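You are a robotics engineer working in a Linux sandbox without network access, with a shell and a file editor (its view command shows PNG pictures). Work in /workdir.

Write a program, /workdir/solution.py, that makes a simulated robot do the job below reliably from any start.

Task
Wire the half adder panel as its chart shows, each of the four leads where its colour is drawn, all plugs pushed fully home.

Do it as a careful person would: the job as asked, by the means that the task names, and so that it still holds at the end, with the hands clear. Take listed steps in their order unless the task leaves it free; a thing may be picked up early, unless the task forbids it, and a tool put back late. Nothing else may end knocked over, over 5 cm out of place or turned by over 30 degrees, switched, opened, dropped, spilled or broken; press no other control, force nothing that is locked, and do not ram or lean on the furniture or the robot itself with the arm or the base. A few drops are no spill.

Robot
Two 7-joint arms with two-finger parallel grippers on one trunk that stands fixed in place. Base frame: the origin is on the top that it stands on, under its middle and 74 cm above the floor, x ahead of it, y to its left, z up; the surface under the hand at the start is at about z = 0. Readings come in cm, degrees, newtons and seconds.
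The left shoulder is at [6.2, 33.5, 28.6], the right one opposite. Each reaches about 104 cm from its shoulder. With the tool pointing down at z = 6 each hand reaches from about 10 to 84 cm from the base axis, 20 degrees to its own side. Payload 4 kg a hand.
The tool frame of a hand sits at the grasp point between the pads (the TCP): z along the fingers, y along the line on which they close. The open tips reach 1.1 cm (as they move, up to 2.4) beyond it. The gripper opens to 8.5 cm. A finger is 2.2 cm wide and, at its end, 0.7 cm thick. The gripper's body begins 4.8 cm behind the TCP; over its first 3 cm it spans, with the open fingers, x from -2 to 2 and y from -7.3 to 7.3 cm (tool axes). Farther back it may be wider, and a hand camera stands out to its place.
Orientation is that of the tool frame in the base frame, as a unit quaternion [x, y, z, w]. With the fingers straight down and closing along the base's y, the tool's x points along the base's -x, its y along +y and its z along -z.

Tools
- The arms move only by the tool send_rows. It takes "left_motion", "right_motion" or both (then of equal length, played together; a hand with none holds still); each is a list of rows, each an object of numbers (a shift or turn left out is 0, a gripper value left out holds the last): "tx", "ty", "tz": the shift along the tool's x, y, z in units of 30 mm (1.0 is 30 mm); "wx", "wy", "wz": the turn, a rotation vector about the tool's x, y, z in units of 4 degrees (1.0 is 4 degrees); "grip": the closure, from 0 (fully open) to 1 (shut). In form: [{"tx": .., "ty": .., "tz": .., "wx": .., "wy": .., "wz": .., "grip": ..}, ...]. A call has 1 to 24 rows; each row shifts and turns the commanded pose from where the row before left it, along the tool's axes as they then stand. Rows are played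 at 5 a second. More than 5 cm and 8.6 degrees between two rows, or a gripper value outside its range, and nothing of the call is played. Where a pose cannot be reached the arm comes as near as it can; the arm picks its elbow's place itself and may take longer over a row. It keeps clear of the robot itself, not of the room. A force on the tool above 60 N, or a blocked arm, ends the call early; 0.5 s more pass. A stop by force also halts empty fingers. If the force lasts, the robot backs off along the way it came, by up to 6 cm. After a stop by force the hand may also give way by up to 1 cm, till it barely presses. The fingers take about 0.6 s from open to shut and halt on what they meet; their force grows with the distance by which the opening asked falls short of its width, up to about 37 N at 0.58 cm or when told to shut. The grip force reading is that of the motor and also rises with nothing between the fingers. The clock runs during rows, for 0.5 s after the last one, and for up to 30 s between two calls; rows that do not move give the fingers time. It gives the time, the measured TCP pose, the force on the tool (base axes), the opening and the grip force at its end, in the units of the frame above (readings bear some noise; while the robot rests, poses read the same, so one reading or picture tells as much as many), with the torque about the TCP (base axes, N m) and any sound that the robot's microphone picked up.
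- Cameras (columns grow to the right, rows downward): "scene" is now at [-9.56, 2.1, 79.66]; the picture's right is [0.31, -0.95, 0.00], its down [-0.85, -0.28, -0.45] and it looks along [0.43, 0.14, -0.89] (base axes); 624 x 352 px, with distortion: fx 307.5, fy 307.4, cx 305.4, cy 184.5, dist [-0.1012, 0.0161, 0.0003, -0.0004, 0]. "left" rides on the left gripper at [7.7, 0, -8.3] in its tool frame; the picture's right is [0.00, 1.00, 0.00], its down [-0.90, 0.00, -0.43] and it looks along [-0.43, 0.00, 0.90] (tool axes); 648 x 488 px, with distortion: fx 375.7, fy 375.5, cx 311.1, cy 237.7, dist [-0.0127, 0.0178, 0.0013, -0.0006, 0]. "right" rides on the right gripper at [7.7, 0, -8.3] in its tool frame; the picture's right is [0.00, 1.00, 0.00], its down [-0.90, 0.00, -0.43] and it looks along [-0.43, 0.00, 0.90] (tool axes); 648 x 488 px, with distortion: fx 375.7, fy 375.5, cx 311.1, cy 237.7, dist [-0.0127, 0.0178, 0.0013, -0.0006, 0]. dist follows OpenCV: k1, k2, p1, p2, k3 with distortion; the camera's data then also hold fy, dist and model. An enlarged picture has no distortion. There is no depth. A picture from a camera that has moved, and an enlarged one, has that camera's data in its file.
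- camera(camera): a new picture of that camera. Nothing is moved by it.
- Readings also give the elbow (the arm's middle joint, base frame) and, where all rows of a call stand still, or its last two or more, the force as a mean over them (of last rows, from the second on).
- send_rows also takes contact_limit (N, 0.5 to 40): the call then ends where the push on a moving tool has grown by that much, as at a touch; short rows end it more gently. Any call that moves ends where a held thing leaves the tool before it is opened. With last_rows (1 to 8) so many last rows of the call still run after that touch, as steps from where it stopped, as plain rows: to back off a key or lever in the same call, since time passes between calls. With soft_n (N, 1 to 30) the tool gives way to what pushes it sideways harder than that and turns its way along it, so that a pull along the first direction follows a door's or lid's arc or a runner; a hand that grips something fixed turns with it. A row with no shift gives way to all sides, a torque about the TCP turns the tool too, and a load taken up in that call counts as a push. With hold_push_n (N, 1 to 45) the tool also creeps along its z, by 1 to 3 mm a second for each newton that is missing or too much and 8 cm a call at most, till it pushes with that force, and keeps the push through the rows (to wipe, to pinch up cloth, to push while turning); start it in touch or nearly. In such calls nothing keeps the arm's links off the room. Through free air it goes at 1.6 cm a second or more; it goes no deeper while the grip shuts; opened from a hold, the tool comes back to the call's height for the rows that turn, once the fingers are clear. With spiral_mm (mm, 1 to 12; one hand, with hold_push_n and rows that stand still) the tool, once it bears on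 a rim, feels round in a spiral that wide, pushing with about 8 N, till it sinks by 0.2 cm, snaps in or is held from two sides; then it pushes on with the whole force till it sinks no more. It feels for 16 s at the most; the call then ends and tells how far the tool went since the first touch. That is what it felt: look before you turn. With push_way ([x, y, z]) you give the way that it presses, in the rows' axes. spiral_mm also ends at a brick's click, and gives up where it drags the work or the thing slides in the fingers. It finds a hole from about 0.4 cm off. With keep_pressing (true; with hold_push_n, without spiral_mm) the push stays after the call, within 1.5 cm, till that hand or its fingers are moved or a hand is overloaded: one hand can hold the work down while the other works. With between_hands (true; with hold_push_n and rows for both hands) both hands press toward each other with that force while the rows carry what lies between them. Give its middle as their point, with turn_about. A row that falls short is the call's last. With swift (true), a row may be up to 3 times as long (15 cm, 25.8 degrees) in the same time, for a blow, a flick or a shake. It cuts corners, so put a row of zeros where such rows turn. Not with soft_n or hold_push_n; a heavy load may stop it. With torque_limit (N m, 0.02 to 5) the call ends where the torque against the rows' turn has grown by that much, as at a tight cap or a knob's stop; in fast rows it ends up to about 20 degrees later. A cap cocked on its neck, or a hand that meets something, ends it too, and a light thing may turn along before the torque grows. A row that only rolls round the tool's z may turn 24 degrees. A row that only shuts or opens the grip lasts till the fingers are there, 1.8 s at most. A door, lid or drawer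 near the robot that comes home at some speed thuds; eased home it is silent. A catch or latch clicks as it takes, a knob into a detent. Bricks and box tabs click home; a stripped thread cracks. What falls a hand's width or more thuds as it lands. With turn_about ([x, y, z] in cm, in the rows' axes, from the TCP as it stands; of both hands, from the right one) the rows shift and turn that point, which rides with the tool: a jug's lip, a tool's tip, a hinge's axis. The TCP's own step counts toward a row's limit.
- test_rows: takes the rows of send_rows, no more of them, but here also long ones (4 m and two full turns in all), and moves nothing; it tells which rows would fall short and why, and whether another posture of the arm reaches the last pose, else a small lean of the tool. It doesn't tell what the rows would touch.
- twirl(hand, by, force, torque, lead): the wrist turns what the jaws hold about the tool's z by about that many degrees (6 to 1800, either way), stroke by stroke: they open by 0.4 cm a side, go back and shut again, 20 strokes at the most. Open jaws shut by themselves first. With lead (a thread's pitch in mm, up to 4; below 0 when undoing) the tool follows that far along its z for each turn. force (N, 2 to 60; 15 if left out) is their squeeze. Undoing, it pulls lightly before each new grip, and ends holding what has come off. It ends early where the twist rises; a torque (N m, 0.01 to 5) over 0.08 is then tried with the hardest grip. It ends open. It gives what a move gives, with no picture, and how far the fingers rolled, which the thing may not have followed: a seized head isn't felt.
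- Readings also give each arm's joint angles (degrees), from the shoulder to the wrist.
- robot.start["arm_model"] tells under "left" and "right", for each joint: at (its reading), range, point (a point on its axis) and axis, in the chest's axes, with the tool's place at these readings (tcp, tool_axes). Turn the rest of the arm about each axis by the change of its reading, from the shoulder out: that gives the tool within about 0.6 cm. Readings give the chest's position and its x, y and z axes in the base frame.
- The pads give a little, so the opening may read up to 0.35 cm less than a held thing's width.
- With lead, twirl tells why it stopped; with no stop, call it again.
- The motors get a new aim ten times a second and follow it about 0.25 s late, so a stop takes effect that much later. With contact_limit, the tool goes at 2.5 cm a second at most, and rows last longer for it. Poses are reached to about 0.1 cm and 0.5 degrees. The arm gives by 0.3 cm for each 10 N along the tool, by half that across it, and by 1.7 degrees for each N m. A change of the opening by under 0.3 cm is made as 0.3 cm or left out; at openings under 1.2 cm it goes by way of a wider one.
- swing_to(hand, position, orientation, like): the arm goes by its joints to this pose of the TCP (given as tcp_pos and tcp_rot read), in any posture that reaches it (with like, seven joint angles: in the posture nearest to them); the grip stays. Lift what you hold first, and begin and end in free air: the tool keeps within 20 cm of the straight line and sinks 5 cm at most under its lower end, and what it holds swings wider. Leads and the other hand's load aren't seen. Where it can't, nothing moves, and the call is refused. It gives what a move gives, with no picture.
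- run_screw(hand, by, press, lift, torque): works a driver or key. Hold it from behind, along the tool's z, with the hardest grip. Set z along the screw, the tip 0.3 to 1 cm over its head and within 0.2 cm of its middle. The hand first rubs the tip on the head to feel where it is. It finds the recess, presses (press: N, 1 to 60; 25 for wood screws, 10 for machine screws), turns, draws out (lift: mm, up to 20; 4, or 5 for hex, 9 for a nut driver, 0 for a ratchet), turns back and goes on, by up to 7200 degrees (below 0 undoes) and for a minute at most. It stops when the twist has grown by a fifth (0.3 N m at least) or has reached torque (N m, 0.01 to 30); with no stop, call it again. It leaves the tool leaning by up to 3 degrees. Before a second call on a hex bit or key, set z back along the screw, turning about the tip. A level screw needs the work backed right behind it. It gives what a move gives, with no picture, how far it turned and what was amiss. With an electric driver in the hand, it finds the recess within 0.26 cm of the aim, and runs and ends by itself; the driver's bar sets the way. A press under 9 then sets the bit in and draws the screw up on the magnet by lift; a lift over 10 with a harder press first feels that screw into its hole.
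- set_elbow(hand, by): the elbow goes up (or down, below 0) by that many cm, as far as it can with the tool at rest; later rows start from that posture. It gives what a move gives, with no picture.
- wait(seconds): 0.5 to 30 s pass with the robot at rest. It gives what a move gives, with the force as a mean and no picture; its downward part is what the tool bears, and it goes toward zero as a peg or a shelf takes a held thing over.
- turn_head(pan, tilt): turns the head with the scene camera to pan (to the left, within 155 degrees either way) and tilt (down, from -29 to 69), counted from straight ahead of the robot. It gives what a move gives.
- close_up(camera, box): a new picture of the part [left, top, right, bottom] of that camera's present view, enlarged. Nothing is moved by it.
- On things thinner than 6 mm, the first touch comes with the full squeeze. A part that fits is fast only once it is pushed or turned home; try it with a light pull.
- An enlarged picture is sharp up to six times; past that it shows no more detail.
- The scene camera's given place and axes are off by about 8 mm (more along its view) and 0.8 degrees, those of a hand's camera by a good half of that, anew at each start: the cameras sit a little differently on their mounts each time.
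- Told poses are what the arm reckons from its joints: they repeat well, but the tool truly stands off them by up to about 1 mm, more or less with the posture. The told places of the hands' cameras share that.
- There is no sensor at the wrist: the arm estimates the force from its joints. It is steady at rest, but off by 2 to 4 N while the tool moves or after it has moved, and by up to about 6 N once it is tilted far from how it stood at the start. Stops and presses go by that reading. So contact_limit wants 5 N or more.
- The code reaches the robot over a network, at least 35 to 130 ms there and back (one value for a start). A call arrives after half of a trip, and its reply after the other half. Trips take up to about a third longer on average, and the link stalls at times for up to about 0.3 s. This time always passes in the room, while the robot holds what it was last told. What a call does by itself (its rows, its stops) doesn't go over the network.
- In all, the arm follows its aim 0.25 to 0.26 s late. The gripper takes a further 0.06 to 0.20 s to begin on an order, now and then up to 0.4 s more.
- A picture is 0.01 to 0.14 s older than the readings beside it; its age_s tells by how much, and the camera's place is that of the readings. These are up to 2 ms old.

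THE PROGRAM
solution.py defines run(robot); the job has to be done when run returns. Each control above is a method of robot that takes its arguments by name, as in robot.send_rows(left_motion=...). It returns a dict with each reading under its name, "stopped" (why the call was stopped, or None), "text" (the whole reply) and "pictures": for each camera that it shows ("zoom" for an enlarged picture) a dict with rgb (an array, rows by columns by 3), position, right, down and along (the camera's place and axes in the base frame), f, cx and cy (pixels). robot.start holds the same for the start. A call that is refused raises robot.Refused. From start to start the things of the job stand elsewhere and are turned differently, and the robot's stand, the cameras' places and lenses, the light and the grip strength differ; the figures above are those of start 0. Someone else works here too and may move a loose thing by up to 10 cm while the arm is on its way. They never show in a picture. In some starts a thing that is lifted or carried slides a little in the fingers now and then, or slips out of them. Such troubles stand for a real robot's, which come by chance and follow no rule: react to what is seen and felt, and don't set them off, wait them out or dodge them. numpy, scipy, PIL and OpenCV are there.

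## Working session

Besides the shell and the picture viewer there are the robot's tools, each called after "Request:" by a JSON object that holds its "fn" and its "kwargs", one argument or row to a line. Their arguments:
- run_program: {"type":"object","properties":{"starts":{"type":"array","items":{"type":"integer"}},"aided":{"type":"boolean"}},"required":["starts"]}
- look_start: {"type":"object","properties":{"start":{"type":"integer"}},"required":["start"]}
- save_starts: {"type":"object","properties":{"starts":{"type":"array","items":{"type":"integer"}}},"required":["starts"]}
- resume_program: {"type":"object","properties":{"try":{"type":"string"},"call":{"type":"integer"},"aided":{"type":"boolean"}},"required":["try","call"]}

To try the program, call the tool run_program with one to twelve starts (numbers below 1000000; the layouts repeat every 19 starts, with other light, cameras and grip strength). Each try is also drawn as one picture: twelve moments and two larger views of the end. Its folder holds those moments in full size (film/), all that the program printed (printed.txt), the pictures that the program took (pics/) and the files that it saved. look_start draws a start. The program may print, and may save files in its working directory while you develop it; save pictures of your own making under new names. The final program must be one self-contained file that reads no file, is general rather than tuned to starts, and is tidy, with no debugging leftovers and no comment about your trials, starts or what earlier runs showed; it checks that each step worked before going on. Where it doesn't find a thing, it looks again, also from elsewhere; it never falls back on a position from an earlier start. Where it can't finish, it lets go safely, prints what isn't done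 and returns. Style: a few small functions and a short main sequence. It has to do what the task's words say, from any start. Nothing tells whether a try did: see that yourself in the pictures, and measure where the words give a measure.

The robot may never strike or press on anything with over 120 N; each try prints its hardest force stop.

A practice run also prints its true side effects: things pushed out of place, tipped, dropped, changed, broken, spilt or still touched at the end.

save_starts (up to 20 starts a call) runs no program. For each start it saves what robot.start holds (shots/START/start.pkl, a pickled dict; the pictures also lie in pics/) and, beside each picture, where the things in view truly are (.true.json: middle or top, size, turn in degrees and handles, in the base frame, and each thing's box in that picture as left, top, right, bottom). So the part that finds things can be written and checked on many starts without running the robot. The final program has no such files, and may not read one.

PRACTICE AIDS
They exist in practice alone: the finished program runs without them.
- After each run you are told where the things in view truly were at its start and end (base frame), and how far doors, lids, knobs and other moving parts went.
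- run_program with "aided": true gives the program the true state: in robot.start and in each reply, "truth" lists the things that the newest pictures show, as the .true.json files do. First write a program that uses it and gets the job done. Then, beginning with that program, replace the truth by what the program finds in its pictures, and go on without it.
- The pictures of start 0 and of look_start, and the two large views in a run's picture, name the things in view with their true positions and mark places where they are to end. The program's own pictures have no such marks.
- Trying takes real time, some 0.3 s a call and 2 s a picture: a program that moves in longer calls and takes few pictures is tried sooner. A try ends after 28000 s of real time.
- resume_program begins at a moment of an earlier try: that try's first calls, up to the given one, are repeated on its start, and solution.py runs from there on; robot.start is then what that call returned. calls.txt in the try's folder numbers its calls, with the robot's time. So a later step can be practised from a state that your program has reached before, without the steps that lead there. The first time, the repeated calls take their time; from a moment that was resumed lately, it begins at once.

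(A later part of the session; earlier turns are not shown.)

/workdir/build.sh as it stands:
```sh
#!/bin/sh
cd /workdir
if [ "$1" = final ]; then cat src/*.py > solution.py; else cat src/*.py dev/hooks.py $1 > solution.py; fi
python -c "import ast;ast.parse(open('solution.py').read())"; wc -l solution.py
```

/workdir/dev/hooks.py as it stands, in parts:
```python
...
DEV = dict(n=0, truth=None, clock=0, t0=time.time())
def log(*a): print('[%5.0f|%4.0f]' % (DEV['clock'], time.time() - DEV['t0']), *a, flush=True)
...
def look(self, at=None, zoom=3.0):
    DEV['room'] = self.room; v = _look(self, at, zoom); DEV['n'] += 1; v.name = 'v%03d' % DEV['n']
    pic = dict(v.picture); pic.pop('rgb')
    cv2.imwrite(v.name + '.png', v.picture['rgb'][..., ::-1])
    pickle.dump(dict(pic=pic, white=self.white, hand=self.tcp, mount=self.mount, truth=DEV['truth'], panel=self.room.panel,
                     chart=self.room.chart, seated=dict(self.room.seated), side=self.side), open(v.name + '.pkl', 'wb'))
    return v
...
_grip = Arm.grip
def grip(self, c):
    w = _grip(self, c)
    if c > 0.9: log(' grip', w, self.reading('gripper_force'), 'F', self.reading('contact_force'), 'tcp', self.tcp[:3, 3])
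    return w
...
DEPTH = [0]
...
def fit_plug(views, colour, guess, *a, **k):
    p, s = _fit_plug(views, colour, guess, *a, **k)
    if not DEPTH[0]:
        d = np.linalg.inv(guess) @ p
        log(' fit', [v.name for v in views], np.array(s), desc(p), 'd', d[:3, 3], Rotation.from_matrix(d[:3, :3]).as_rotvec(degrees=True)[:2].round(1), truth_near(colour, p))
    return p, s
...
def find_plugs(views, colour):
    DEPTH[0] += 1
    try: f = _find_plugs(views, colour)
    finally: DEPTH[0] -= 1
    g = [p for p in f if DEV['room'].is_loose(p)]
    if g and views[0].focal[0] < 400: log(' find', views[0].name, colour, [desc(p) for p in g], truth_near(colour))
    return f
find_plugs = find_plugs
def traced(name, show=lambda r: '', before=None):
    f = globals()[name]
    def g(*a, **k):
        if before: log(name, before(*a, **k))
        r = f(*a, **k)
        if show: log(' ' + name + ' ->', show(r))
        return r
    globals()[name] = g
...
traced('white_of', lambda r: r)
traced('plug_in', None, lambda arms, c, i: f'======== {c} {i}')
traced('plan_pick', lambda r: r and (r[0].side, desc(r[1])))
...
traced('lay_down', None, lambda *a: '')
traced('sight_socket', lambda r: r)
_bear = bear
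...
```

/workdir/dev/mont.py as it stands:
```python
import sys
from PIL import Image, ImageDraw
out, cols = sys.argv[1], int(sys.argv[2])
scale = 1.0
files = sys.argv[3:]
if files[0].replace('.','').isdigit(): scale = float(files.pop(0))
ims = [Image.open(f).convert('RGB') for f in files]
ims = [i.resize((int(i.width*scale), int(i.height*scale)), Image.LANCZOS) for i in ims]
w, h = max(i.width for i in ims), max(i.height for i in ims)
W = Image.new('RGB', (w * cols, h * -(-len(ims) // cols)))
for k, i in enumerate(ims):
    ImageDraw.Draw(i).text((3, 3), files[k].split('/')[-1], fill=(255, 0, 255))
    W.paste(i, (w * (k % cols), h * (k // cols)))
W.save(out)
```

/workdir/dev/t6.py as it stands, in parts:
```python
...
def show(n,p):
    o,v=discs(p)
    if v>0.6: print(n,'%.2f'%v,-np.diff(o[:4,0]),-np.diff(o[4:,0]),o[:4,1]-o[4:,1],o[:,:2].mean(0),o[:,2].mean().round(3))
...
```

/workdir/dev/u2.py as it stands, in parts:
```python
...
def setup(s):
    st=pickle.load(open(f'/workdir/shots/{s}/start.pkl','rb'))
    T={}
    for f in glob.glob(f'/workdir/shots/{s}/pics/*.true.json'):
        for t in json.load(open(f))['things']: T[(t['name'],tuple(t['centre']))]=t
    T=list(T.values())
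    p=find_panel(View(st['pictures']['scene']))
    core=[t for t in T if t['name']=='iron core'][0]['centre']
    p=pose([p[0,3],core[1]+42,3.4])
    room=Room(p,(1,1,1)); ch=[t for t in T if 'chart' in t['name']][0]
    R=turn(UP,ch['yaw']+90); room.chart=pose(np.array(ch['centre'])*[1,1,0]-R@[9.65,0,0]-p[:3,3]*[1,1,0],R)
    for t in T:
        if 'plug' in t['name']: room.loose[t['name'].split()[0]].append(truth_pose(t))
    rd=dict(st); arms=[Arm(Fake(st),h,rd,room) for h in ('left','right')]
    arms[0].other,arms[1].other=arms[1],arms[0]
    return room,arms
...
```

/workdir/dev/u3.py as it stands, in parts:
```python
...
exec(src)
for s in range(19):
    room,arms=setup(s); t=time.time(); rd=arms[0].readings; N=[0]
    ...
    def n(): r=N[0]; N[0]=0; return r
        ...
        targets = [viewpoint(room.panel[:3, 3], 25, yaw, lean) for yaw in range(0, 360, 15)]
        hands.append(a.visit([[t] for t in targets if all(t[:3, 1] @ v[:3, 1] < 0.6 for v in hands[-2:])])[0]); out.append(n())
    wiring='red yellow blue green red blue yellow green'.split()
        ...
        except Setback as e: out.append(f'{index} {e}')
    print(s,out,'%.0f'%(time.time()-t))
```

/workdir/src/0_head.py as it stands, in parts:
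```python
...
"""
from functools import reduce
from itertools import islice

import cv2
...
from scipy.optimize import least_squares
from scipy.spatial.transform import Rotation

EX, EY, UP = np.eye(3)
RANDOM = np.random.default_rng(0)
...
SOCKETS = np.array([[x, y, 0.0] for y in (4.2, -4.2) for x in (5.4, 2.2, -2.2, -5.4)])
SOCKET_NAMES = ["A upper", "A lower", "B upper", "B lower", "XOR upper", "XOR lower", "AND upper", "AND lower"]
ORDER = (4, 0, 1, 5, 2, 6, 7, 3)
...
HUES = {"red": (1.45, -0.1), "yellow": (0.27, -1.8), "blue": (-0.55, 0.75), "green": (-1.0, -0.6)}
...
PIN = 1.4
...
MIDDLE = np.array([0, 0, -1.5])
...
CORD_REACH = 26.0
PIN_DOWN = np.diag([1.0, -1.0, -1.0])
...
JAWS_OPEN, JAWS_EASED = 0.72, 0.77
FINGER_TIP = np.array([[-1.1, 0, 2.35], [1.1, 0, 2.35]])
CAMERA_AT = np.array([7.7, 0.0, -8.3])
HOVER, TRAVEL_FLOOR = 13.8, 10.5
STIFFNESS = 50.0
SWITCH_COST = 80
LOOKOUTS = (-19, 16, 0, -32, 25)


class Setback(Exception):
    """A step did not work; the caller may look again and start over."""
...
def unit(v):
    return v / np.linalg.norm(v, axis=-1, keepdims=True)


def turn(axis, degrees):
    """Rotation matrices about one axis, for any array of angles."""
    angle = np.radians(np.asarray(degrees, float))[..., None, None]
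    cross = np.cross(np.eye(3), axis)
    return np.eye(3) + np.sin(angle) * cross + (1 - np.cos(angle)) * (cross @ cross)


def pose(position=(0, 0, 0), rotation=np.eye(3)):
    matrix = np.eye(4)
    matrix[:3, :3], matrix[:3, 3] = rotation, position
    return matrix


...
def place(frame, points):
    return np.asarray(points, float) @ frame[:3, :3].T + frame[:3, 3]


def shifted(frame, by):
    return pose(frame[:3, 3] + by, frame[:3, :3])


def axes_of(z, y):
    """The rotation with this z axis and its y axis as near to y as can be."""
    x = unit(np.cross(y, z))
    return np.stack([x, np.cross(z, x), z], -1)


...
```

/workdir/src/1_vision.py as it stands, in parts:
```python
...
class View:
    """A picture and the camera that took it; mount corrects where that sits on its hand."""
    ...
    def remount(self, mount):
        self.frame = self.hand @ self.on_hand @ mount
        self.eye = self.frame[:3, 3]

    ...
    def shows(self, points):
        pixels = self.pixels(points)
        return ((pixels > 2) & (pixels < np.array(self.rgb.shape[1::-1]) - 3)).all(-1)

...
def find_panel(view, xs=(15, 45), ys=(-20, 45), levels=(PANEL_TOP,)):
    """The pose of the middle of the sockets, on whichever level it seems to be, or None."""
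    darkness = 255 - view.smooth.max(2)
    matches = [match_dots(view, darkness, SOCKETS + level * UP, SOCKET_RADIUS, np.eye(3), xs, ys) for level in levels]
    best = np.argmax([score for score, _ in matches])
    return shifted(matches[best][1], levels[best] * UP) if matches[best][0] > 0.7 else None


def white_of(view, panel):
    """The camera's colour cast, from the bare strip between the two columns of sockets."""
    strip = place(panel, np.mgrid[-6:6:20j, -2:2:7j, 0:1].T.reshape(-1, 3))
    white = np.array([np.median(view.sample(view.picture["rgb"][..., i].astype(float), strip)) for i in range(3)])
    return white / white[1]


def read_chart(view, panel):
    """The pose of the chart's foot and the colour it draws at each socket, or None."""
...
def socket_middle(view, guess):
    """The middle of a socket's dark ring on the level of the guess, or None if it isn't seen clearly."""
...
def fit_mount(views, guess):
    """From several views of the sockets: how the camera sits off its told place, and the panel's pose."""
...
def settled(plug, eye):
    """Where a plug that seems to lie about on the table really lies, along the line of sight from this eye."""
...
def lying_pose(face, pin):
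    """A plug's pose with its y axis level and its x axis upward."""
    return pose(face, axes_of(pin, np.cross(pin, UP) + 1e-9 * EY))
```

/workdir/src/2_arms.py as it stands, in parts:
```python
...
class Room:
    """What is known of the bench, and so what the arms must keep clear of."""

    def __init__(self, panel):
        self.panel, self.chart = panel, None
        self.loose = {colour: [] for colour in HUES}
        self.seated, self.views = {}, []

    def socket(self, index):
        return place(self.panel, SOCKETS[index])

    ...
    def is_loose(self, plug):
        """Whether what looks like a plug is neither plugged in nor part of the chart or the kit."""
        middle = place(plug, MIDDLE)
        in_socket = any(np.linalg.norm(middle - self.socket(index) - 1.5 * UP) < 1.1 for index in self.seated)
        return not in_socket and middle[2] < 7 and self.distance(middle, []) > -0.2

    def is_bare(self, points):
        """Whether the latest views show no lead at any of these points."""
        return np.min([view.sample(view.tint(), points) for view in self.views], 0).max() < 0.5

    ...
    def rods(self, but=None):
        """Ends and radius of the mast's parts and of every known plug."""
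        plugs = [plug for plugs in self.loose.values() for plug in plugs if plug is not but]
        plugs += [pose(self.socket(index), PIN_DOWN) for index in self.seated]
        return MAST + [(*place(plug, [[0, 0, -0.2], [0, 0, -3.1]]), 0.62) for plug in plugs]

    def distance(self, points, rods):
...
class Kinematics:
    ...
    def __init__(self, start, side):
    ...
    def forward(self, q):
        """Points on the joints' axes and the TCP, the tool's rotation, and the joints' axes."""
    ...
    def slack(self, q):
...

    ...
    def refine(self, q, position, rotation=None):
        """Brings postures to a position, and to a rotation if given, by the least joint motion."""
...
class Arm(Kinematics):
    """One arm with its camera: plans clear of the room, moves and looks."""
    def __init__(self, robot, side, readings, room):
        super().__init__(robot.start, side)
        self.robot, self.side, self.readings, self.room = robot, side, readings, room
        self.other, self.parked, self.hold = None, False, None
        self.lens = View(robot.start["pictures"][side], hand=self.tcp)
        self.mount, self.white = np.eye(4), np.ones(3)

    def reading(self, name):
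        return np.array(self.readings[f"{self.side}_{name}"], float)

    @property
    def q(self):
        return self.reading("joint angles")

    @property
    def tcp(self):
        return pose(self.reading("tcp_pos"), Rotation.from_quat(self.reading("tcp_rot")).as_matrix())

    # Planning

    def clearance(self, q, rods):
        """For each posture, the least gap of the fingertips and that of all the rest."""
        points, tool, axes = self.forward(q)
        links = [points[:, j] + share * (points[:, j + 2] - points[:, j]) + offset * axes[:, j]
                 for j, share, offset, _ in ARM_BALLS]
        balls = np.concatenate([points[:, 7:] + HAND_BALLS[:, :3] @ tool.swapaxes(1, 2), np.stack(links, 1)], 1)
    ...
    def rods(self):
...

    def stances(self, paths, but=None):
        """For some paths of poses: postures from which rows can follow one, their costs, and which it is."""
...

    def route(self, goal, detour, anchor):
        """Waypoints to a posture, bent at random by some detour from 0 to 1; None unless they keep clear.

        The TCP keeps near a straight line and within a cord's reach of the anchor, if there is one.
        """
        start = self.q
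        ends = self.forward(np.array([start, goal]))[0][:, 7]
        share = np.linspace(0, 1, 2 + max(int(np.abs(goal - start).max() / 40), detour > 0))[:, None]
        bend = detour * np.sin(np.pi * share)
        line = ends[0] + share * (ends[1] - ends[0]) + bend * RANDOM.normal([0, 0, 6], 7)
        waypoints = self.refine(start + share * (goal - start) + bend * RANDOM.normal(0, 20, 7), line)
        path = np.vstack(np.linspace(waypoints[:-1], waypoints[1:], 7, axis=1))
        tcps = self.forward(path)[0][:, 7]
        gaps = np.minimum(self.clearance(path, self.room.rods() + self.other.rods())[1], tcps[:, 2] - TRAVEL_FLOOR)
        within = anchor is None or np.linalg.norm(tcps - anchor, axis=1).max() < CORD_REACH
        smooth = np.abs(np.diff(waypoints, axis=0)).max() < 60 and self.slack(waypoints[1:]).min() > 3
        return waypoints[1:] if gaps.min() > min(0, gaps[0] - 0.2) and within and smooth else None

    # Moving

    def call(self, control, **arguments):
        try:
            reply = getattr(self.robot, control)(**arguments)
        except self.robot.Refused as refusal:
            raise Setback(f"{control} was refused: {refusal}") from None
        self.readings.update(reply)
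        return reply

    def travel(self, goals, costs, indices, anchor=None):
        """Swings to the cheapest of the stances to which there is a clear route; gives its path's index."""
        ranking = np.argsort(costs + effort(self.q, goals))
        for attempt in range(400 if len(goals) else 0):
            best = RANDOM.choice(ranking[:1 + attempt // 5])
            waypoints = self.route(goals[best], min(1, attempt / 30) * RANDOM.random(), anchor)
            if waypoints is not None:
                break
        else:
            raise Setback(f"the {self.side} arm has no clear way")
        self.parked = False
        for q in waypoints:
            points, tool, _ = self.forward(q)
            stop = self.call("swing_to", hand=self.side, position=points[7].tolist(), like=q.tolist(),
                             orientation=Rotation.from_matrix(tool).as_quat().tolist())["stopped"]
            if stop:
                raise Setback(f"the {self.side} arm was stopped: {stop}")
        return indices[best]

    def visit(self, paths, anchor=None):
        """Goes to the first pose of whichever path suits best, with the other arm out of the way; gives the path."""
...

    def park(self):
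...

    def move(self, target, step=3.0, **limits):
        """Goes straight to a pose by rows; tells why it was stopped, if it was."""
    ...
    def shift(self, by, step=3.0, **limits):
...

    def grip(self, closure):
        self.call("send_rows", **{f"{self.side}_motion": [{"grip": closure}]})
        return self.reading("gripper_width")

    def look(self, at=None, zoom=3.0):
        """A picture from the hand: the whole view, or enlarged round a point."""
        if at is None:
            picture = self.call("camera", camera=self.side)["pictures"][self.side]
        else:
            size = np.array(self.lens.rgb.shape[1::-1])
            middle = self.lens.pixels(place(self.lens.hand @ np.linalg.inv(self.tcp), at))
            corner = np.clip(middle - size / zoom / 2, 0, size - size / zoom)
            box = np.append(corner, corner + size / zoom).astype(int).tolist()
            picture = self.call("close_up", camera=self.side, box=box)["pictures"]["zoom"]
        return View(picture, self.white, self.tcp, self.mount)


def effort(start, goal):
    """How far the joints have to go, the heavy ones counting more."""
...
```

```bash
cd /workdir; ls runs/011_start6/pics; python dev/mont.py pics/m.png 3 0.8 runs/011_start6/pics/00[2-4]_scene.png runs/011_start1/pics/00[2-4]_scene.png
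```

```text
000_left.json
000_left.png
000_right.json
000_right.png
000_scene.json
000_scene.png
001_scene.json
001_scene.png
003_scene.json
003_scene.png
005_scene.json
005_scene.png
007_scene.json
007_scene.png
```

View /workdir/pics/m.png

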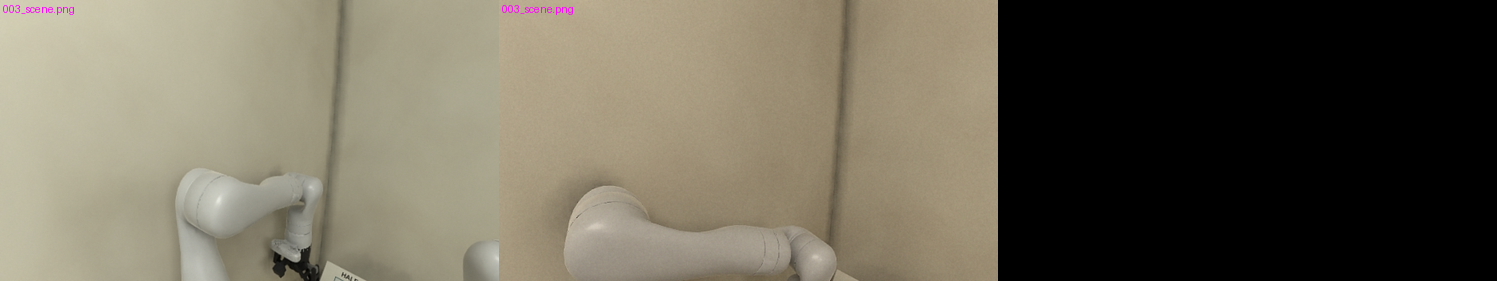

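```bash
cd /workdir; python - <<'E'
A='src/2_arms.py'; s=open(A).read()
a=s.index('    def route(self'); b=s.index('    # Moving')
s=s[:a]+'''    def leeway(self, q, anchor):
        """For each posture on a journey, the least of the arm's gaps and of the slack of a cord that is tied."""
        tcps = self.forward(q)[0][:, 7]
        gaps = np.minimum(self.clearance(q, self.room.rods() + self.other.rods())[1], tcps[:, 2] - TRAVEL_FLOOR)
        return gaps if anchor is None else np.minimum(gaps, CORD_REACH - np.linalg.norm(tcps - anchor, axis=1))

    def can_swing(self, start, goal, anchor):
        q = np.linspace(start, goal, 12)
        gaps, heights = self.leeway(q, anchor), self.forward(q)[0][:, 7, 2]
        return gaps.min() > min(0, gaps[0] - 0.2) and heights.min() > heights[[0, -1]].min() - 4

    def scatter(self, goals, spread, anchor):
        """Clear postures on the way to some goals, drawn at random, with the TCP near the straight line."""
        ends = RANDOM.choice(goals, 500)
        share, bend = RANDOM.random((500, 1)), spread * RANDOM.random((500, 1))
        line = (1 - share) * self.tcp[:3, 3] + share * self.forward(ends)[0][:, 7]
        q = (1 - share) * self.q + share * ends + bend * RANDOM.normal(0, 25, (500, 7))
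        q = self.refine(q, line + bend * RANDOM.normal([0, 0, 6], 6, (500, 3)))
        return q[(self.slack(q) > 3) & (self.leeway(q, anchor) > 0.3)]

    def route(self, goals, costs, anchor):
        """The cheapest chain of clear swings to any of the goals: its postures and which goal it is."""
        ranking = np.argsort(costs + effort(self.q, goals))
        for spread in (0.5, 1, 1.3, 1.6, 2, 2) if len(goals) else ():
            chosen = ranking[:int(30 * spread ** 3) + 2]
            nodes = np.vstack([goals[chosen], self.scatter(goals[chosen], spread, anchor), self.q])
            links = (effort(nodes[:, None], nodes) + 25) * (np.abs(nodes[:, None] - nodes) < LONGEST_SWING).all(-1)
            for _ in range(100):
                totals, before = dijkstra(csr_matrix(links), indices=len(nodes) - 1, return_predecessors=True)
                chain = [np.argmin(totals[:len(chosen)] + costs[chosen])]
                while before[chain[0]] >= 0:
                    chain.insert(0, before[chain[0]])
                if len(chain) == 1:
                    break
                blocked = [(a, b) for a, b in zip(chain, chain[1:]) if not self.can_swing(nodes[a], nodes[b], anchor)]
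                if not blocked:
                    return nodes[chain[1:]], chosen[chain[-1]]
                links[tuple(zip(*blocked))] = 0
        raise Setback(f"the {self.side} arm has no clear way")

'''+s[b:]
a=s.index('        ranking = np.argsort(costs + effort(self.q, goals))\n        for attempt'); b=s.index('        self.parked = False')
s=s[:a]+'''        waypoints, best = self.route(goals, costs + self.room.whim(len(goals)), anchor)
'''+s[b:]
s=s.replace('''        self.seated, self.views = {}, []
''','''        self.seated, self.views, self.setbacks = {}, [], 0

    def whim(self, count):
        """Random extra costs that grow with the setbacks in a row, so that a new try goes another way."""
        return 50 * self.setbacks * RANDOM.random(count)
''')
open(A,'w').write(s)
H='src/0_head.py'; s=open(H).read()
s=s.replace("from scipy.spatial.transform","from scipy.sparse import csr_matrix\nfrom scipy.sparse.csgraph import dijkstra\nfrom scipy.spatial.transform")
s=s.replace("STIFFNESS = 50.0\n","LONGEST_SWING = np.array([60, 50, 60, 50, 80, 60, 130])\nSTIFFNESS = 50.0\n")
open(H,'w').write(s)
E
python - <<'E'
s=open('/workdir/dev/u3.py').read()
s=s.replace("for s in range(19):","for s in (map(int,sys.argv[1:]) if sys.argv[1:] else range(19)):")
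s=s.replace("""        hands.append(a.visit([[t] for t in targets if all(t[:3, 1] @ v[:3, 1] < 0.6 for v in hands[-2:])])[0]); out.append(n())""",
"""        try: hands.append(a.visit([[t] for t in targets if all(t[:3, 1] @ v[:3, 1] < 0.6 for v in hands[-2:])])[0]); out.append(n())
        except Setback as e: out.append('X')""")
s=s.replace("print(s,out,","print(s,*out,sep='|',flush=True); (")
open('/workdir/dev/u3.py','w').write(s.replace("('%.0f'%(time.time()-t))","print('   %.0f s'%(time.time()-t))"))
E
(python dev/u3.py 0 1 2 3 4 5 6 7 8 9 > /tmp/a.txt 2>&1 & python dev/u3.py 10 11 12 13 14 15 16 17 18 > /tmp/b.txt 2>&1; wait); cat /tmp/a.txt /tmp/b.txt | cut -c1-220
```

```text
0|2|2|2|1|2|3|1|1|4:r1 NOPLAN|0:r1 NOPLAN|1:r1 r2 2@180|5:r1 r1 2@120|2:r1 l5 2@-90|6:l2 l1 2@-90|7:l1 l1 1@-105|3:l1 l1 1@-105
   30 s
1|2|1|2|1|3|6|1|1|4:r1 r2 2@150|0:r1 r1 2@180|1:r1 r1 2@180|5:r1 r1 2@165|2:r1 r1 2@-165|6:r1 NOPLAN|7:r1 r2 2@165|3:r1 NOPLAN
   34 s
2|1|2|1|1|2|3|1|2|4:r1 r2 2@-165|0:r1 l4 2@-75|1:l2 l2 2@-90|5:l1 l2 2@90|2:l1 l2 2@-90|none|7:l1 l2 1@-60|3:l1 l1 1@-90
   24 s
3|2|1|2|1|2|3|1|1|4:r1 r2 1@120|0:r2 r1 2@180|1:r1 r1 2@180|5:r1 r1 2@120|2:r1 r1 2@180|6:r1 r1 2@165|7:r1 r2 1@165|3:r1 r2 1@180
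   37 s
4|2|1|2|1|2|3|1|1|4:r1 r2 2@150|0:r1 r1 2@180|1:r1 r1 2@180|5:r1 l5 2@-90|2:l2 l1 2@-90|6:l2 l3 2@-105|7:l1 l1 1@-90|3:l1 l1 1@-90
   35 s
5|1|1|2|1|2|4|1|2|4:r1 r2 1@120|0:r2 NOPLAN|1:r1 r1 2@180|5:r1 l5 2@-90|2:l2 l1 2@-90|6:l2 l1 2@-90|7:l1 l1 1@-90|3:l1 l1 1@-90
   32 s
6|1|1|2|1|2|3|1|1|4:r1 NOPLAN|0:r1 NOPLAN|1:r1 r2 2@180|5:r1 r1 2@165|2:r1 l5 2@-90|6:l2 l3 2@-105|7:l1 l1 1@-105|3:l1 l1 1@-90
   32 s
7|2|2|2|1|2|3|1|1|4:r1 r2 1@120|0:r2 r2 2@180|1:r1 r1 2@180|5:r1 r1 2@105|2:r1 r1 2@180|6:r1 l5 2@-90|7:l1 l1 1@-105|3:l1 l1 1@-90
   33 s
8|2|2|2|1|2|3|1|1|4:r2 r1 2@165|0:r1 NOPLAN|1:r1 r1 2@180|5:r1 l5 2@-90|2:l2 NOPLAN|6:l1 l2 2@-90|7:l1 NOPLAN|3:l1 NOPLAN
   34 s
9|2|2|2|1|2|3|1|1|4:r1 r2 2@150|0:r1 r1 2@180|1:r1 r1 2@180|5:r1 r1 2@120|2:r1 r1 2@-165|6:r1 r2 2@165|7:r1 r2 2@165|3:r1 NOPLAN
   33 s
10|3|1|2|1|2|3|1|2|4:r1 r2 2@135|0:r2 r1 2@180|1:r1 r1 2@180|5:r1 l5 2@-90|2:l2 l1 2@-135|6:l2 l1 2@-90|7:l1 l1 1@-90|3:l1 l1 1@-90
   33 s
11|2|1|2|1|2|3|1|1|4:r1 r2 1@120|0:r2 r1 2@180|1:r1 r1 2@180|5:r1 l5 2@-90|2:l2 l1 2@-90|6:l2 l1 2@-90|7:l1 l1 1@-90|3:l1 l1 1@-105
   34 s
12|2|1|2|1|2|3|1|1|4:r1 r2 2@150|0:r1 r1 2@-105|1:r2 l6 3@-150|5:l2 l3 1@-120|2:l2 l1 2@-90|6:l2 l2 2@-90|7:l1 NOPLAN|3:l1 NOPLAN
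   34 s
13|2|1|2|1|2|3|1|1|4:r1 NOPLAN|0:r1 NOPLAN|1:r1 r1 2@180|5:r1 l5 2@-90|none|6:l2 l1 2@-90|7:l1 NOPLAN|3:l1 NOPLAN
   30 s
14|3|1|2|1|2|3|1|2|4:r1 r2 2@150|0:r1 r1 2@180|1:r1 l5 2@-90|5:l2 l2 2@-90|2:l2 NOPLAN|6:l1 l1 2@-90|7:l1 l1 1@-105|3:l1 l1 2@-90
   37 s
15|2|2|1|1|1|4|1|2|4:r1 r2 2@180|0:r1 r1 2@-105|1:r2 NOPLAN|5:r1 l4 2@-90|2:l2 NOPLAN|6:l1 NOPLAN|7:l1 l3 1@-90|3:l1 l2 1@-90
   30 s
16|2|2|2|1|2|3|1|1|4:r1 r2 2@150|0:r1 r1 2@-105|1:r2 l5 2@-105|5:l2 l1 2@-90|2:l2 NOPLAN|6:l1 l1 2@-90|7:l1 l1 1@-105|3:l1 l1 1@-105
   33 s
17|2|1|2|1|2|3|1|2|4:r1 r2 2@120|0:r2 r1 2@180|1:r1 l5 2@-90|5:l2 l1 2@-90|2:l2 NOPLAN|6:l1 l2 2@-90|7:l1 l1 1@-90|3:l1 l1 1@-90
   33 s
18|2|2|1|1|1|3|X|1|4:r1 r2 2@-105|0:r2 r1 2@-135|1:r1 NOPLAN|none|none|6:r1 NOPLAN|7:r1 l5 1@-90|3:l1 NOPLAN
   21 s
```

```bash
cd /workdir; python - <<'E'
A='src/2_arms.py'; s=open(A).read()
def sub(a,b):
    global s
    assert a in s, a
    s=s.replace(a,b,1)
sub('''        in_socket = any(np.linalg.norm(middle - self.socket(index) - 1.5 * UP) < 1.1 for index in self.seated)
        return not in_socket and middle[2] < 7 and self.distance(middle, []) > -0.2
''','''        in_socket = any(np.linalg.norm((middle - self.socket(index))[:2]) < 0.9 for index in self.seated)
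        return not in_socket and middle[2] < 8 and self.distance(middle, []) > -0.5

    def note(self, views, colour, plugs):
        """Replaces the loose plugs of one colour that these views should show by those that they do show."""
        unseen = [plug for plug in self.loose[colour] if not all(view.shows(place(plug, MIDDLE)) for view in views)]
        self.loose[colour] = [plug for plug in plugs if self.is_loose(plug)] + unseen
''')
sub('''        self.other, self.parked, self.hold = None, False, None
''','''        self.other, self.parked, self.hold, self.heard = None, False, None, ""
''')
sub('''        self.readings.update(reply)
''','''        self.readings.update(reply)
        self.heard += str(reply.get("heard") or "")
''')
sub('''    def look(self, at=None, zoom=3.0):
        """A picture from the hand: the whole view, or enlarged round a point."""
        if at is None:
''','''    def look(self, at, zoom):
        """A picture from the hand, enlarged round a point."""
        self.lens.remount(self.mount)
        if zoom == 1:
''')
sub('''    @property
    def tcp(self):
        return pose(self.reading("tcp_pos"), Rotation.from_quat(self.reading("tcp_rot")).as_matrix())
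''','''    @property
    def tcp(self):
        return pose(self.reading("tcp_pos"), Rotation.from_quat(self.reading("tcp_rot")).as_matrix())

    @property
    def has_plug(self):
        return 1.05 < self.reading("gripper_width") < 1.45
''')
sub('''        self.call("send_rows", **{f"{self.side}_motion": [{"grip": closure}]})
        return self.reading("gripper_width")
''','''        self.call("send_rows", **{f"{self.side}_motion": [{"grip": closure}]})
''')
open(A,'w').write(s)
E
cat > src/3_task.py <<'E'


# ---------------------------------------------------------------- getting to know the bench

def viewpoint(point, distance, yaw, lean=0.0):
    """The tool's pose from which the camera sees a point clear of the fingers, leaning from straight above."""
    rotation = turn(UP, yaw) @ turn(EY, 191.5 + lean)
    return pose(point - rotation @ (CAMERA_AT + distance * turn(EY, -11.5) @ UP), rotation)


def scene_pictures(robot):
    yield robot.camera(camera="scene")["pictures"]["scene"]
    for pan, tilt in ((10, 55), (35, 60), (-10, 60), (20, 45)):
        robot.turn_head(pan=pan, tilt=tilt)
        yield robot.camera(camera="scene")["pictures"]["scene"]


def locate_panel(robot, arms):
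    for picture in scene_pictures(robot):
        panel = find_panel(View(picture))
        if panel is not None:
            return panel
        for arm in arms:
            arm.shift(5 * UP - 2 * EX)
    raise Setback("the panel was not found")


def learn_wiring(robot, room):
    """Notes where the chart stands and gives the colour that it draws at each socket."""
    for picture in scene_pictures(robot):
        panel = find_panel(View(picture))
        chart = panel is not None and read_chart(View(picture, white_of(View(picture), panel)), panel)
        if chart:
            room.chart = shifted(chart[0], -panel[:3, 3] * [1, 1, 0])
            return chart[1]
    raise Setback("the chart could not be read")


def calibrate(arm):
    """Finds how the hand's camera really sits, and the panel's exact place; tells whether that worked."""
    room, views = arm.room, []
    for lean in (15, -15, 15, 0, -15, 15, 0):
        targets = [viewpoint(room.panel[:3, 3], 25, yaw, lean) for yaw in range(0, 360, 15)]
        with suppress(Setback):
            arm.visit([[target] for target in targets if all(target[:3, 1] @ v.hand[:3, 1] < 0.6 for v in views[-2:])])
            views.append(arm.look(room.panel[:3, 3], 1.3))
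            found = len(views) >= 3 and fit_mount(views, room.panel)
            if found:
                arm.mount, room.panel = found
                arm.white = white_of(views[-1], room.panel)
                return True
    return False


def look_down(arms, spot, zoom):
    """Two views of a spot from above, taken by the handier arm."""
    above = np.clip(spot, [17, -99, 0], arms[0].room.panel[:3, 3] + [8, 19, 0])
    paths = [[viewpoint(above + end * (2 * EX + EY), 42, yaw, lean) for end in ends] for ends in ((-2.5, 2.5), (2.5, -2.5))
             for yaw in (-105, -90, -75, 75, 90, 105) for lean in (-10, 0, 10)]
    arm = min(arms, key=lambda arm: arm.stances(paths)[1].min(initial=1e3) + SWITCH_COST * arm.parked)
    second = arm.visit(paths)[1]
    views = [arm.look(spot, zoom)]
    arm.move(second)
    return views + [arm.look(spot, zoom)]


def examine(arms, spot):
    """Looks closely round a spot and notes the exact poses of the loose plugs there; gives the views."""
    views = look_down(arms, spot, 3.5)
    for colour in HUES:
        fits = [fit_plug(views, colour, rough) for rough in find_plugs(views, colour)[:4]]
        arms[0].room.note(views, colour, [settled(plug, views[0].eye) for plug, shares in fits if shares.min() > 0.45])
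    return views


def search(arms, colour):
    """The loose plugs of one colour, looked for first where that lead was last seen."""
    room = arms[0].room
    middle = room.panel[:3, 3] * [1, 1, 0]
    last = np.mean([plug[1, 3] - middle[1] for plug in room.loose[colour]] or LOOKOUTS[:1])
    for x, y in product((-6, 3), sorted(LOOKOUTS, key=lambda y: abs(y - np.clip(1.3 * last, -19, 16)))):
        room.views = look_down(arms, middle + [x, y, 0], 1)
        for name in HUES:
            room.note(room.views, name, find_plugs(room.views, name))
        rough, looked_at = list(room.loose[colour]), []
        for spot in [place(plug, MIDDLE) for plug in rough[:3]]:
            if all(np.linalg.norm(spot - other) > 4.5 for other in looked_at):
                examine(arms, spot)
                looked_at.append(spot)
        plugs = [plug for plug in room.loose[colour] if not any(plug is other for other in rough)]
        if plugs:
            return plugs
    raise Setback(f"no loose {colour} plug was found")


# ---------------------------------------------------------------- taking a plug and laying it down

def grasp(tilt, flipped=False, roll=0.0, depth=0.5):
    """The tool's pose in the plug's frame, leaning from square to the plug toward its cord.

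    The fingertips reach past the plug's axis by depth.
    """
    rotation = turn(EY, tilt - 90) @ turn(UP, 180 * flipped)
    tip = FINGER_TIP @ rotation.T
    return pose(rotation=turn(UP, roll)) @ pose([-depth - tip[:, 0].min(), 0, -1.37 - tip[:, 2].mean()], rotation)


def way_down(low):
    return [shifted(low, share * max(HOVER - low[2, 3], 8) * UP) for share in (1, 0.6, 0.25, 0)]


def pick_paths(plug, holds):
    """Two ways to the plug for each hold; they begin a little aside, where the camera gets a second view."""
    paths = [way_down(plug @ hold) for hold in holds]
    return [[path[0] @ pose([-3.5, side, -3.0])] + path for path in paths for side in (-4, 4)]


def socket_paths(socket, hold):
    """Ways into a socket from every side, each ending with the open hand drawn back."""
    homes = [pose(socket, turn(UP, side) @ PIN_DOWN) @ hold for side in range(0, 360, 15)]
    return [way_down(home) + [home @ pose([0, 0, -4])] for home in homes]


def rolls(plug):
    """From which sides a plug may be taken: from above if it lies, from all round if it stands."""
    return range(0, 360, 30) if abs(plug[2, 2]) > 0.6 else [0]


def plan_pick(arms, plugs, socket):
    """The best arm, plug, holds and stances from which the plug can go straight on into the socket, or None."""
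    plans = []
    for arm in sorted(arms, key=lambda arm: arm.parked):
        for tilt, penalty in ((45, 0), (50, 10), (40, 25)):
            ends, end_costs, _ = arm.stances(socket_paths(socket, grasp(tilt)))
            for plug in plugs if len(ends) else []:
                holds = [grasp(tilt, roll=roll) for roll in rolls(plug)]
                goals, costs, indices = arm.stances(pick_paths(plug, holds), plug)
                costs = 3 * (costs + (end_costs + effort(goals[:, None], ends)).min(1))
                total = (costs + effort(arm.q, goals)).min(initial=np.inf) / 3 + penalty + SWITCH_COST * arm.parked
                plans.append((total, arm, plug, holds, (goals, costs, indices)))
        if min([plan[0] for plan in plans], default=np.inf) < 2 * SWITCH_COST:
            break
    return best_of(plans)


def plan_rescue(arms, plugs):
    """Like plan_pick, but with any hold that will lift one of the plugs."""
    plans = []
    for arm, plug in product(arms, plugs):
        holds = [grasp(tilt, flipped, roll, 0.3) for tilt in (30, 15, 0, -15, -30, -45) for flipped in (False, True)
                 for roll in {*rolls(plug), -15, 15}]
        goals, costs, indices = arm.stances(pick_paths(plug, holds), plug)
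        costs = costs + 200 * np.abs([hold[0, 1] for hold in holds])[indices // 2]
        total = (costs + effort(arm.q, goals) / 3).min(initial=np.inf) + SWITCH_COST * arm.parked
        plans.append((total, arm, plug, holds, (goals, 3 * costs, indices)))
    return best_of(plans)


def best_of(plans):
    plans = [plan for plan in plans if plan[0] < np.inf]
    return min(plans, key=lambda plan: plan[0] + 2 * plan[1].room.whim(1))[1:] if plans else None


def close_in(arm, colour, plug, hold):
    """Comes down to just over a plug, looking at it on the way; gives its pose as seen last."""
    views = [arm.look(place(plug, MIDDLE), 2.5)]
    for stage, limits in ((0, {}), (2, {"contact_limit": 12})):
        if arm.move(way_down(plug @ hold)[stage], **limits):
            raise Setback("something is in the way above the plug")
        views.append(arm.look(place(plug, MIDDLE), 2.2))
        seen, shares = fit_plug(views, colour, plug, (0.2, 0.5, 0.5, 8, 4))
        if shares[1:].min() < 0.4 or np.linalg.norm(seen[:3, 2] - plug[:3, 2]) > 0.25:
            raise Setback(f"the {colour} plug is not where it was seen")
        plug = seen if abs(seen[2, 2]) > 0.6 else settled(seen, views[-1].eye)
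    return plug


def pick(colour, arm, plug, holds, stances):
    """Takes a plug and lifts it; the arm then knows its hold, which is the tool's pose in the plug's frame."""
    arm.other.park()
    hold = holds[arm.travel(*stances) // 2]
    known, plug = plug, close_in(arm, colour, plug, hold)
    if arm.move(plug @ hold, 0.3, contact_limit=8):
        arm.shift(0.1 * UP)
    for _ in range(2):
        held = np.linalg.inv(arm.tcp) @ plug
        if np.linalg.norm(np.linalg.inv(held)[:3, 3] - hold[:3, 3]) > 0.55:
            raise Setback("the fingers did not get round the plug")
        arm.grip(1.0)
        if arm.has_plug:
            break
        arm.grip(JAWS_OPEN)
        arm.shift(0.3 * UP)
    else:
        raise Setback("the fingers did not close on the plug alone")
    arm.hold = np.linalg.inv(pose(held[:3, 3] * [1, 0, 1], axes_of(unit(held[:3, 2] * [1, 0, 1]), held[1, 1] * EY)))
    if arm.move(way_down(arm.tcp)[0], contact_limit=20) or not arm.has_plug:
        raise Setback("the plug did not come up with the hand")
    arm.room.loose[colour] = [other for other in arm.room.loose[colour] if other is not known]


def resting_places(arms, arm, anchor, fussy):
    """Ways to lay the held plug on the table, the nearest first; if fussy, only on bare spots that are handy."""
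    room = arm.room
    takers = [each for each in arms if len(each.stances(socket_paths(room.panel[:3, 3], grasp(45)))[0])]
    spots = room.panel[:3, 3] * [1, 1, 0] + np.mgrid[-22:5:3, -28:25:3, 0.6:1].T.reshape(-1, 3)
    spots = sorted(spots, key=lambda spot: np.linalg.norm(spot[:2] - arm.tcp[:2, 3]) + 0.1 * room.whim(1))
    headings = [180, 150, 210, 115, 245] if fussy else range(0, 360, 45)
    for spot, pin in product(spots, turn(UP, headings) @ EX):
        plug = lying_pose(spot, pin)
        patch = place(plug, np.mgrid[-0.3:0, -2:2.1:0.25, -4:1.6:0.25].T.reshape(-1, 3))
        near = anchor is None or np.linalg.norm(spot - anchor) < CORD_REACH - 3
        if near and room.distance(patch + UP, room.rods()).min() > 1.2 and (room.is_bare(patch) or not fussy):
            path = way_down(plug @ arm.hold)
            costs = (each.stances(pick_paths(plug, [grasp(45)]))[1].min(initial=np.inf) for each in takers)
            if len(arm.stances([path])[0]) and (not fussy or any(cost < 60 for cost in costs)):
                yield path


def lay_down(arms, arm, colour):
    """Lays the held plug where it is easy to take, else on any free spot, else on what is under it."""
    anchor = arm.room.anchor(colour)
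    low = shifted(arm.tcp, -arm.tcp[2, 3] * UP)
    for fussy in (True, False):
        with suppress(Setback):
            low = arm.visit(list(islice(resting_places(arms, arm, anchor, fussy), 8)), anchor)[-1]
            break
    if arm.has_plug:
        arm.move(shifted(low, 0.1 * UP), contact_limit=8)
    withdraw(arm)


def withdraw(arm):
    """Lets go and draws the hand back and up."""
    arm.hold = None
    arm.grip(JAWS_EASED)
    if arm.tcp[2, 3] < HOVER - 2:
        arm.move(arm.tcp @ pose([0, 0, -4]), contact_limit=12)
        arm.shift((HOVER + 1 - arm.tcp[2, 3]) * UP)
    arm.grip(JAWS_OPEN)


# ---------------------------------------------------------------- plugging in

def check_hold(arm, colour):
    """Looks how the plug sits between the fingers now; gives the view."""
    if not arm.has_plug:
        raise Setback("the plug has slipped from the fingers")
    plug = arm.tcp @ np.linalg.inv(arm.hold)
    view = arm.look(place(plug, [0, 0, -0.7]), 2.2)
    plug, shares = fit_plug([view], colour, plug, (0.03, 0.1, 0.5, 2, 2))
    if shares.min() > 0.25:
        arm.hold = np.linalg.inv(plug) @ arm.tcp
    return view


def sight_socket(views, guess):
    """The point nearest to the lines of sight to a socket, drawn gently toward the guess."""
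    weights, pulls = 0.02 * np.eye(3), 0.02 * guess
    for view in views:
        middle = socket_middle(view, guess)
        if middle is not None:
            ray = unit(middle - view.eye)
            across = np.eye(3) - np.outer(ray, ray)
            weights, pulls = weights + across, pulls + across @ middle
    return np.linalg.solve(weights, pulls)


def enter(arm, colour, seat):
    """Brings the pin's tip into a socket; gives the plug's pose when home, as seen from close by."""
    def tip_at(height):
        return shifted(seat, (PIN + height) * UP) @ arm.hold

    views = [arm.look(seat[:3, 3], 3)]
    check_hold(arm, colour)
    arm.move(tip_at(1.0), contact_limit=12)
    seat = pose(sight_socket(views + [check_hold(arm, colour)], seat[:3, 3]), seat[:3, :3])
    for _ in range(4):
        arm.move(tip_at(0.3))
        arm.move(tip_at(0.2))
        arm.move(tip_at(-0.55), 0.07, contact_limit=11)
        eye = check_hold(arm, colour).eye
        plug = arm.tcp @ np.linalg.inv(arm.hold)
        tip = place(plug, [0, 0, PIN])
        if tip[2] < seat[2, 3] - 0.22:
            return seat
        # The tip bears on the panel, so its line of sight tells where it really is.
        touch = eye + (tip - eye) * (seat[2, 3] - eye[2]) / (tip[2] - eye[2])
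        arm.hold = np.linalg.inv(shifted(plug, touch - tip)) @ arm.tcp
        arm.shift(0.6 * UP)
    raise Setback("the pin did not find the socket")


def bear(arm, force, zero):
    """Presses straight down, or eases off, till the plug bears that force."""
    for _ in range(8):
        missing = force - (arm.reading("contact_force")[2] - zero)
        if abs(missing) < 2.5:
            break
        arm.shift(-missing / STIFFNESS * UP, 0.15)


def push_home(arm, colour, seat, zero):
    """Pushes a plug that stands in its socket till it snaps in or is seen to sit on the panel."""
    arm.heard = ""
    for force in (24, 29, 34):
        bear(arm, force, zero)
        bear(arm, 0, zero)
        if "snap" in arm.heard:
            return
        arm.grip(JAWS_EASED)
        plug, shares = fit_plug([arm.look(place(seat, MIDDLE), 2.2)], colour, seat, (0.02, 0.1, 0.5, 2, 1))
        if shares.min() > 0.4 and plug[2, 3] - seat[2, 3] < 0.06:
            return
        arm.hold = grasp(45)
        arm.move(plug @ arm.hold, contact_limit=12)
        arm.grip(1.0)
        if not arm.has_plug:
            break
    raise Setback("the plug does not go home")


def plug_in(arms, colour, index):
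    """Finds a loose plug of this colour, lays it handier if need be, and pushes it home in that socket."""
    room = arms[0].room
    for _ in range(3):
        plugs = search(arms, colour)
        plan = plan_pick(arms, plugs, room.socket(index))
        if plan:
            break
        plan = plan_rescue(arms, plugs)
        if not plan:
            raise Setback(f"no hand can get at a {colour} plug")
        pick(colour, *plan)
        lay_down(arms, plan[0], colour)
    else:
        raise Setback(f"no {colour} plug lies so that it can be plugged in")
    arm = plan[0]
    pick(colour, *plan)
    home = arm.visit(socket_paths(room.socket(index), arm.hold), room.anchor(colour))[3]
    zero = arm.reading("contact_force")[2]
    push_home(arm, colour, enter(arm, colour, home @ np.linalg.inv(arm.hold)), zero)
    room.seated[index] = colour
    withdraw(arm)


def recover(arms, colour):
    """After a setback: lays down what a hand still holds and takes the hands up."""
    for arm in arms:
        if arm.hold is not None and arm.has_plug:
            if arm.tcp[2, 3] < HOVER - 2:
                arm.move(way_down(arm.tcp)[0], contact_limit=30)
            lay_down(arms, arm, colour)
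        elif not arm.parked:
            withdraw(arm)


def wire(arms, colour, index):
    """Plugs one socket, and starts over in another way after a setback."""
    room = arms[0].room
    for room.setbacks in range(TRIES):
        try:
            plug_in(arms, colour, index)
            break
        except Setback as setback:
            print(f"{SOCKET_NAMES[index]}: {setback}")
            recover(arms, colour)
    room.setbacks = 0


def inspect(arms):
    """Looks the panel over and forgets every plug that is no longer home."""
    room = arms[0].room
    views = look_down(arms, room.panel[:3, 3], 3)
    for index, colour in list(room.seated.items()):
        plug, shares = fit_plug(views, colour, pose(room.socket(index), PIN_DOWN), (0.1, 0.1, 0.5, 1, 1))
        if shares.max() < 0.3 or plug[2, 3] - room.panel[2, 3] > 0.4:
            del room.seated[index]


# ---------------------------------------------------------------- the job

def get_ready(robot, arms):
    """Finds the panel and reads the chart; gives the wiring and the arms that can work at the panel."""
    room = arms[0].room
    room.panel = locate_panel(robot, arms)
    for arm in arms:
        arm.grip(JAWS_OPEN)
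        arm.park()
    wiring = learn_wiring(robot, room)
    workers = [arm for arm in arms if calibrate(arm)]
    if not workers:
        raise Setback("neither hand's camera could make out the sockets")
    return wiring, workers


def run(robot):
    readings, room = dict(robot.start), Room()
    arms = [Arm(robot, side, readings, room) for side in ("left", "right")]
    arms[0].other, arms[1].other = arms[1], arms[0]
    try:
        wiring, workers = get_ready(robot, arms)
        for _ in range(ROUNDS):
            for index in [index for index in ORDER if index not in room.seated]:
                wire(workers, wiring[index], index)
            inspect(workers)
            if len(room.seated) == len(SOCKETS):
                break
        for arm in arms:
            arm.park()
    except Setback as setback:
        print(f"Stopped: {setback}")
    missing = [name for index, name in enumerate(SOCKET_NAMES) if index not in room.seated]
    print(f"Not plugged: {', '.join(missing)}" if missing else "All eight plugs are home.")
E
python - <<'E'
def sub(f, a, b):
    s=open(f).read(); assert a in s, (f,a); open(f,'w').write(s.replace(a,b,1))
H='/workdir/src/0_head.py'; A='/workdir/src/2_arms.py'; K='/workdir/dev/hooks.py'
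sub(H,"from functools import reduce\nfrom itertools import islice\n","from contextlib import suppress\nfrom functools import reduce\nfrom itertools import islice, product\n")
sub(H,"LOOKOUTS = (-19, 16, 0, -32, 25)\n","LOOKOUTS = (-19, 16, 0, -32, 25)\nTRIES, ROUNDS = 4, 3\n")
sub(A,"    def __init__(self, panel):\n        self.panel, self.chart = panel, None","    def __init__(self):\n        self.panel, self.chart = None, None")
sub(K,"def look(self, at=None, zoom=3.0):","def look(self, at, zoom):")
sub(K,"    w = _grip(self, c)\n","    _grip(self, c); w = self.reading('gripper_width')\n")
sub(K,"traced('sight_socket'","traced('inspect', None, lambda *a: '')\ntraced('sight_socket'")
sub(K,"if g and views[0].focal[0] < 400: log(","if g and views[0].focal[0] < 400 and colour == DEV.get('colour'): log(")
sub(K,"lambda arms, c, i: f'======== {c} {i}')","lambda arms, c, i: (DEV.update(colour=c), f'======== {c} {i} cpu {time.process_time():.0f}')[1])")
sub(K,"    if not DEPTH[0]:\n","    if not DEPTH[0] and (a or colour == DEV.get('colour')):\n")
sub(K,"cv2.imwrite(v.name + '.png', v.picture['rgb'][..., ::-1])","cv2.imwrite(v.name + '.png', v.picture['rgb'][..., ::-1], [cv2.IMWRITE_PNG_COMPRESSION, 1])")
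E
sed -i 's/Room(p,(1,1,1))/Room(); room.panel=p/' dev/u2.py; ./build.sh; df -h /workdir | tail -1; du -sh runs
```

```text
1190 solution.py
/dev/vda        252G  1.8G   80G   3% /
363M	runs
```

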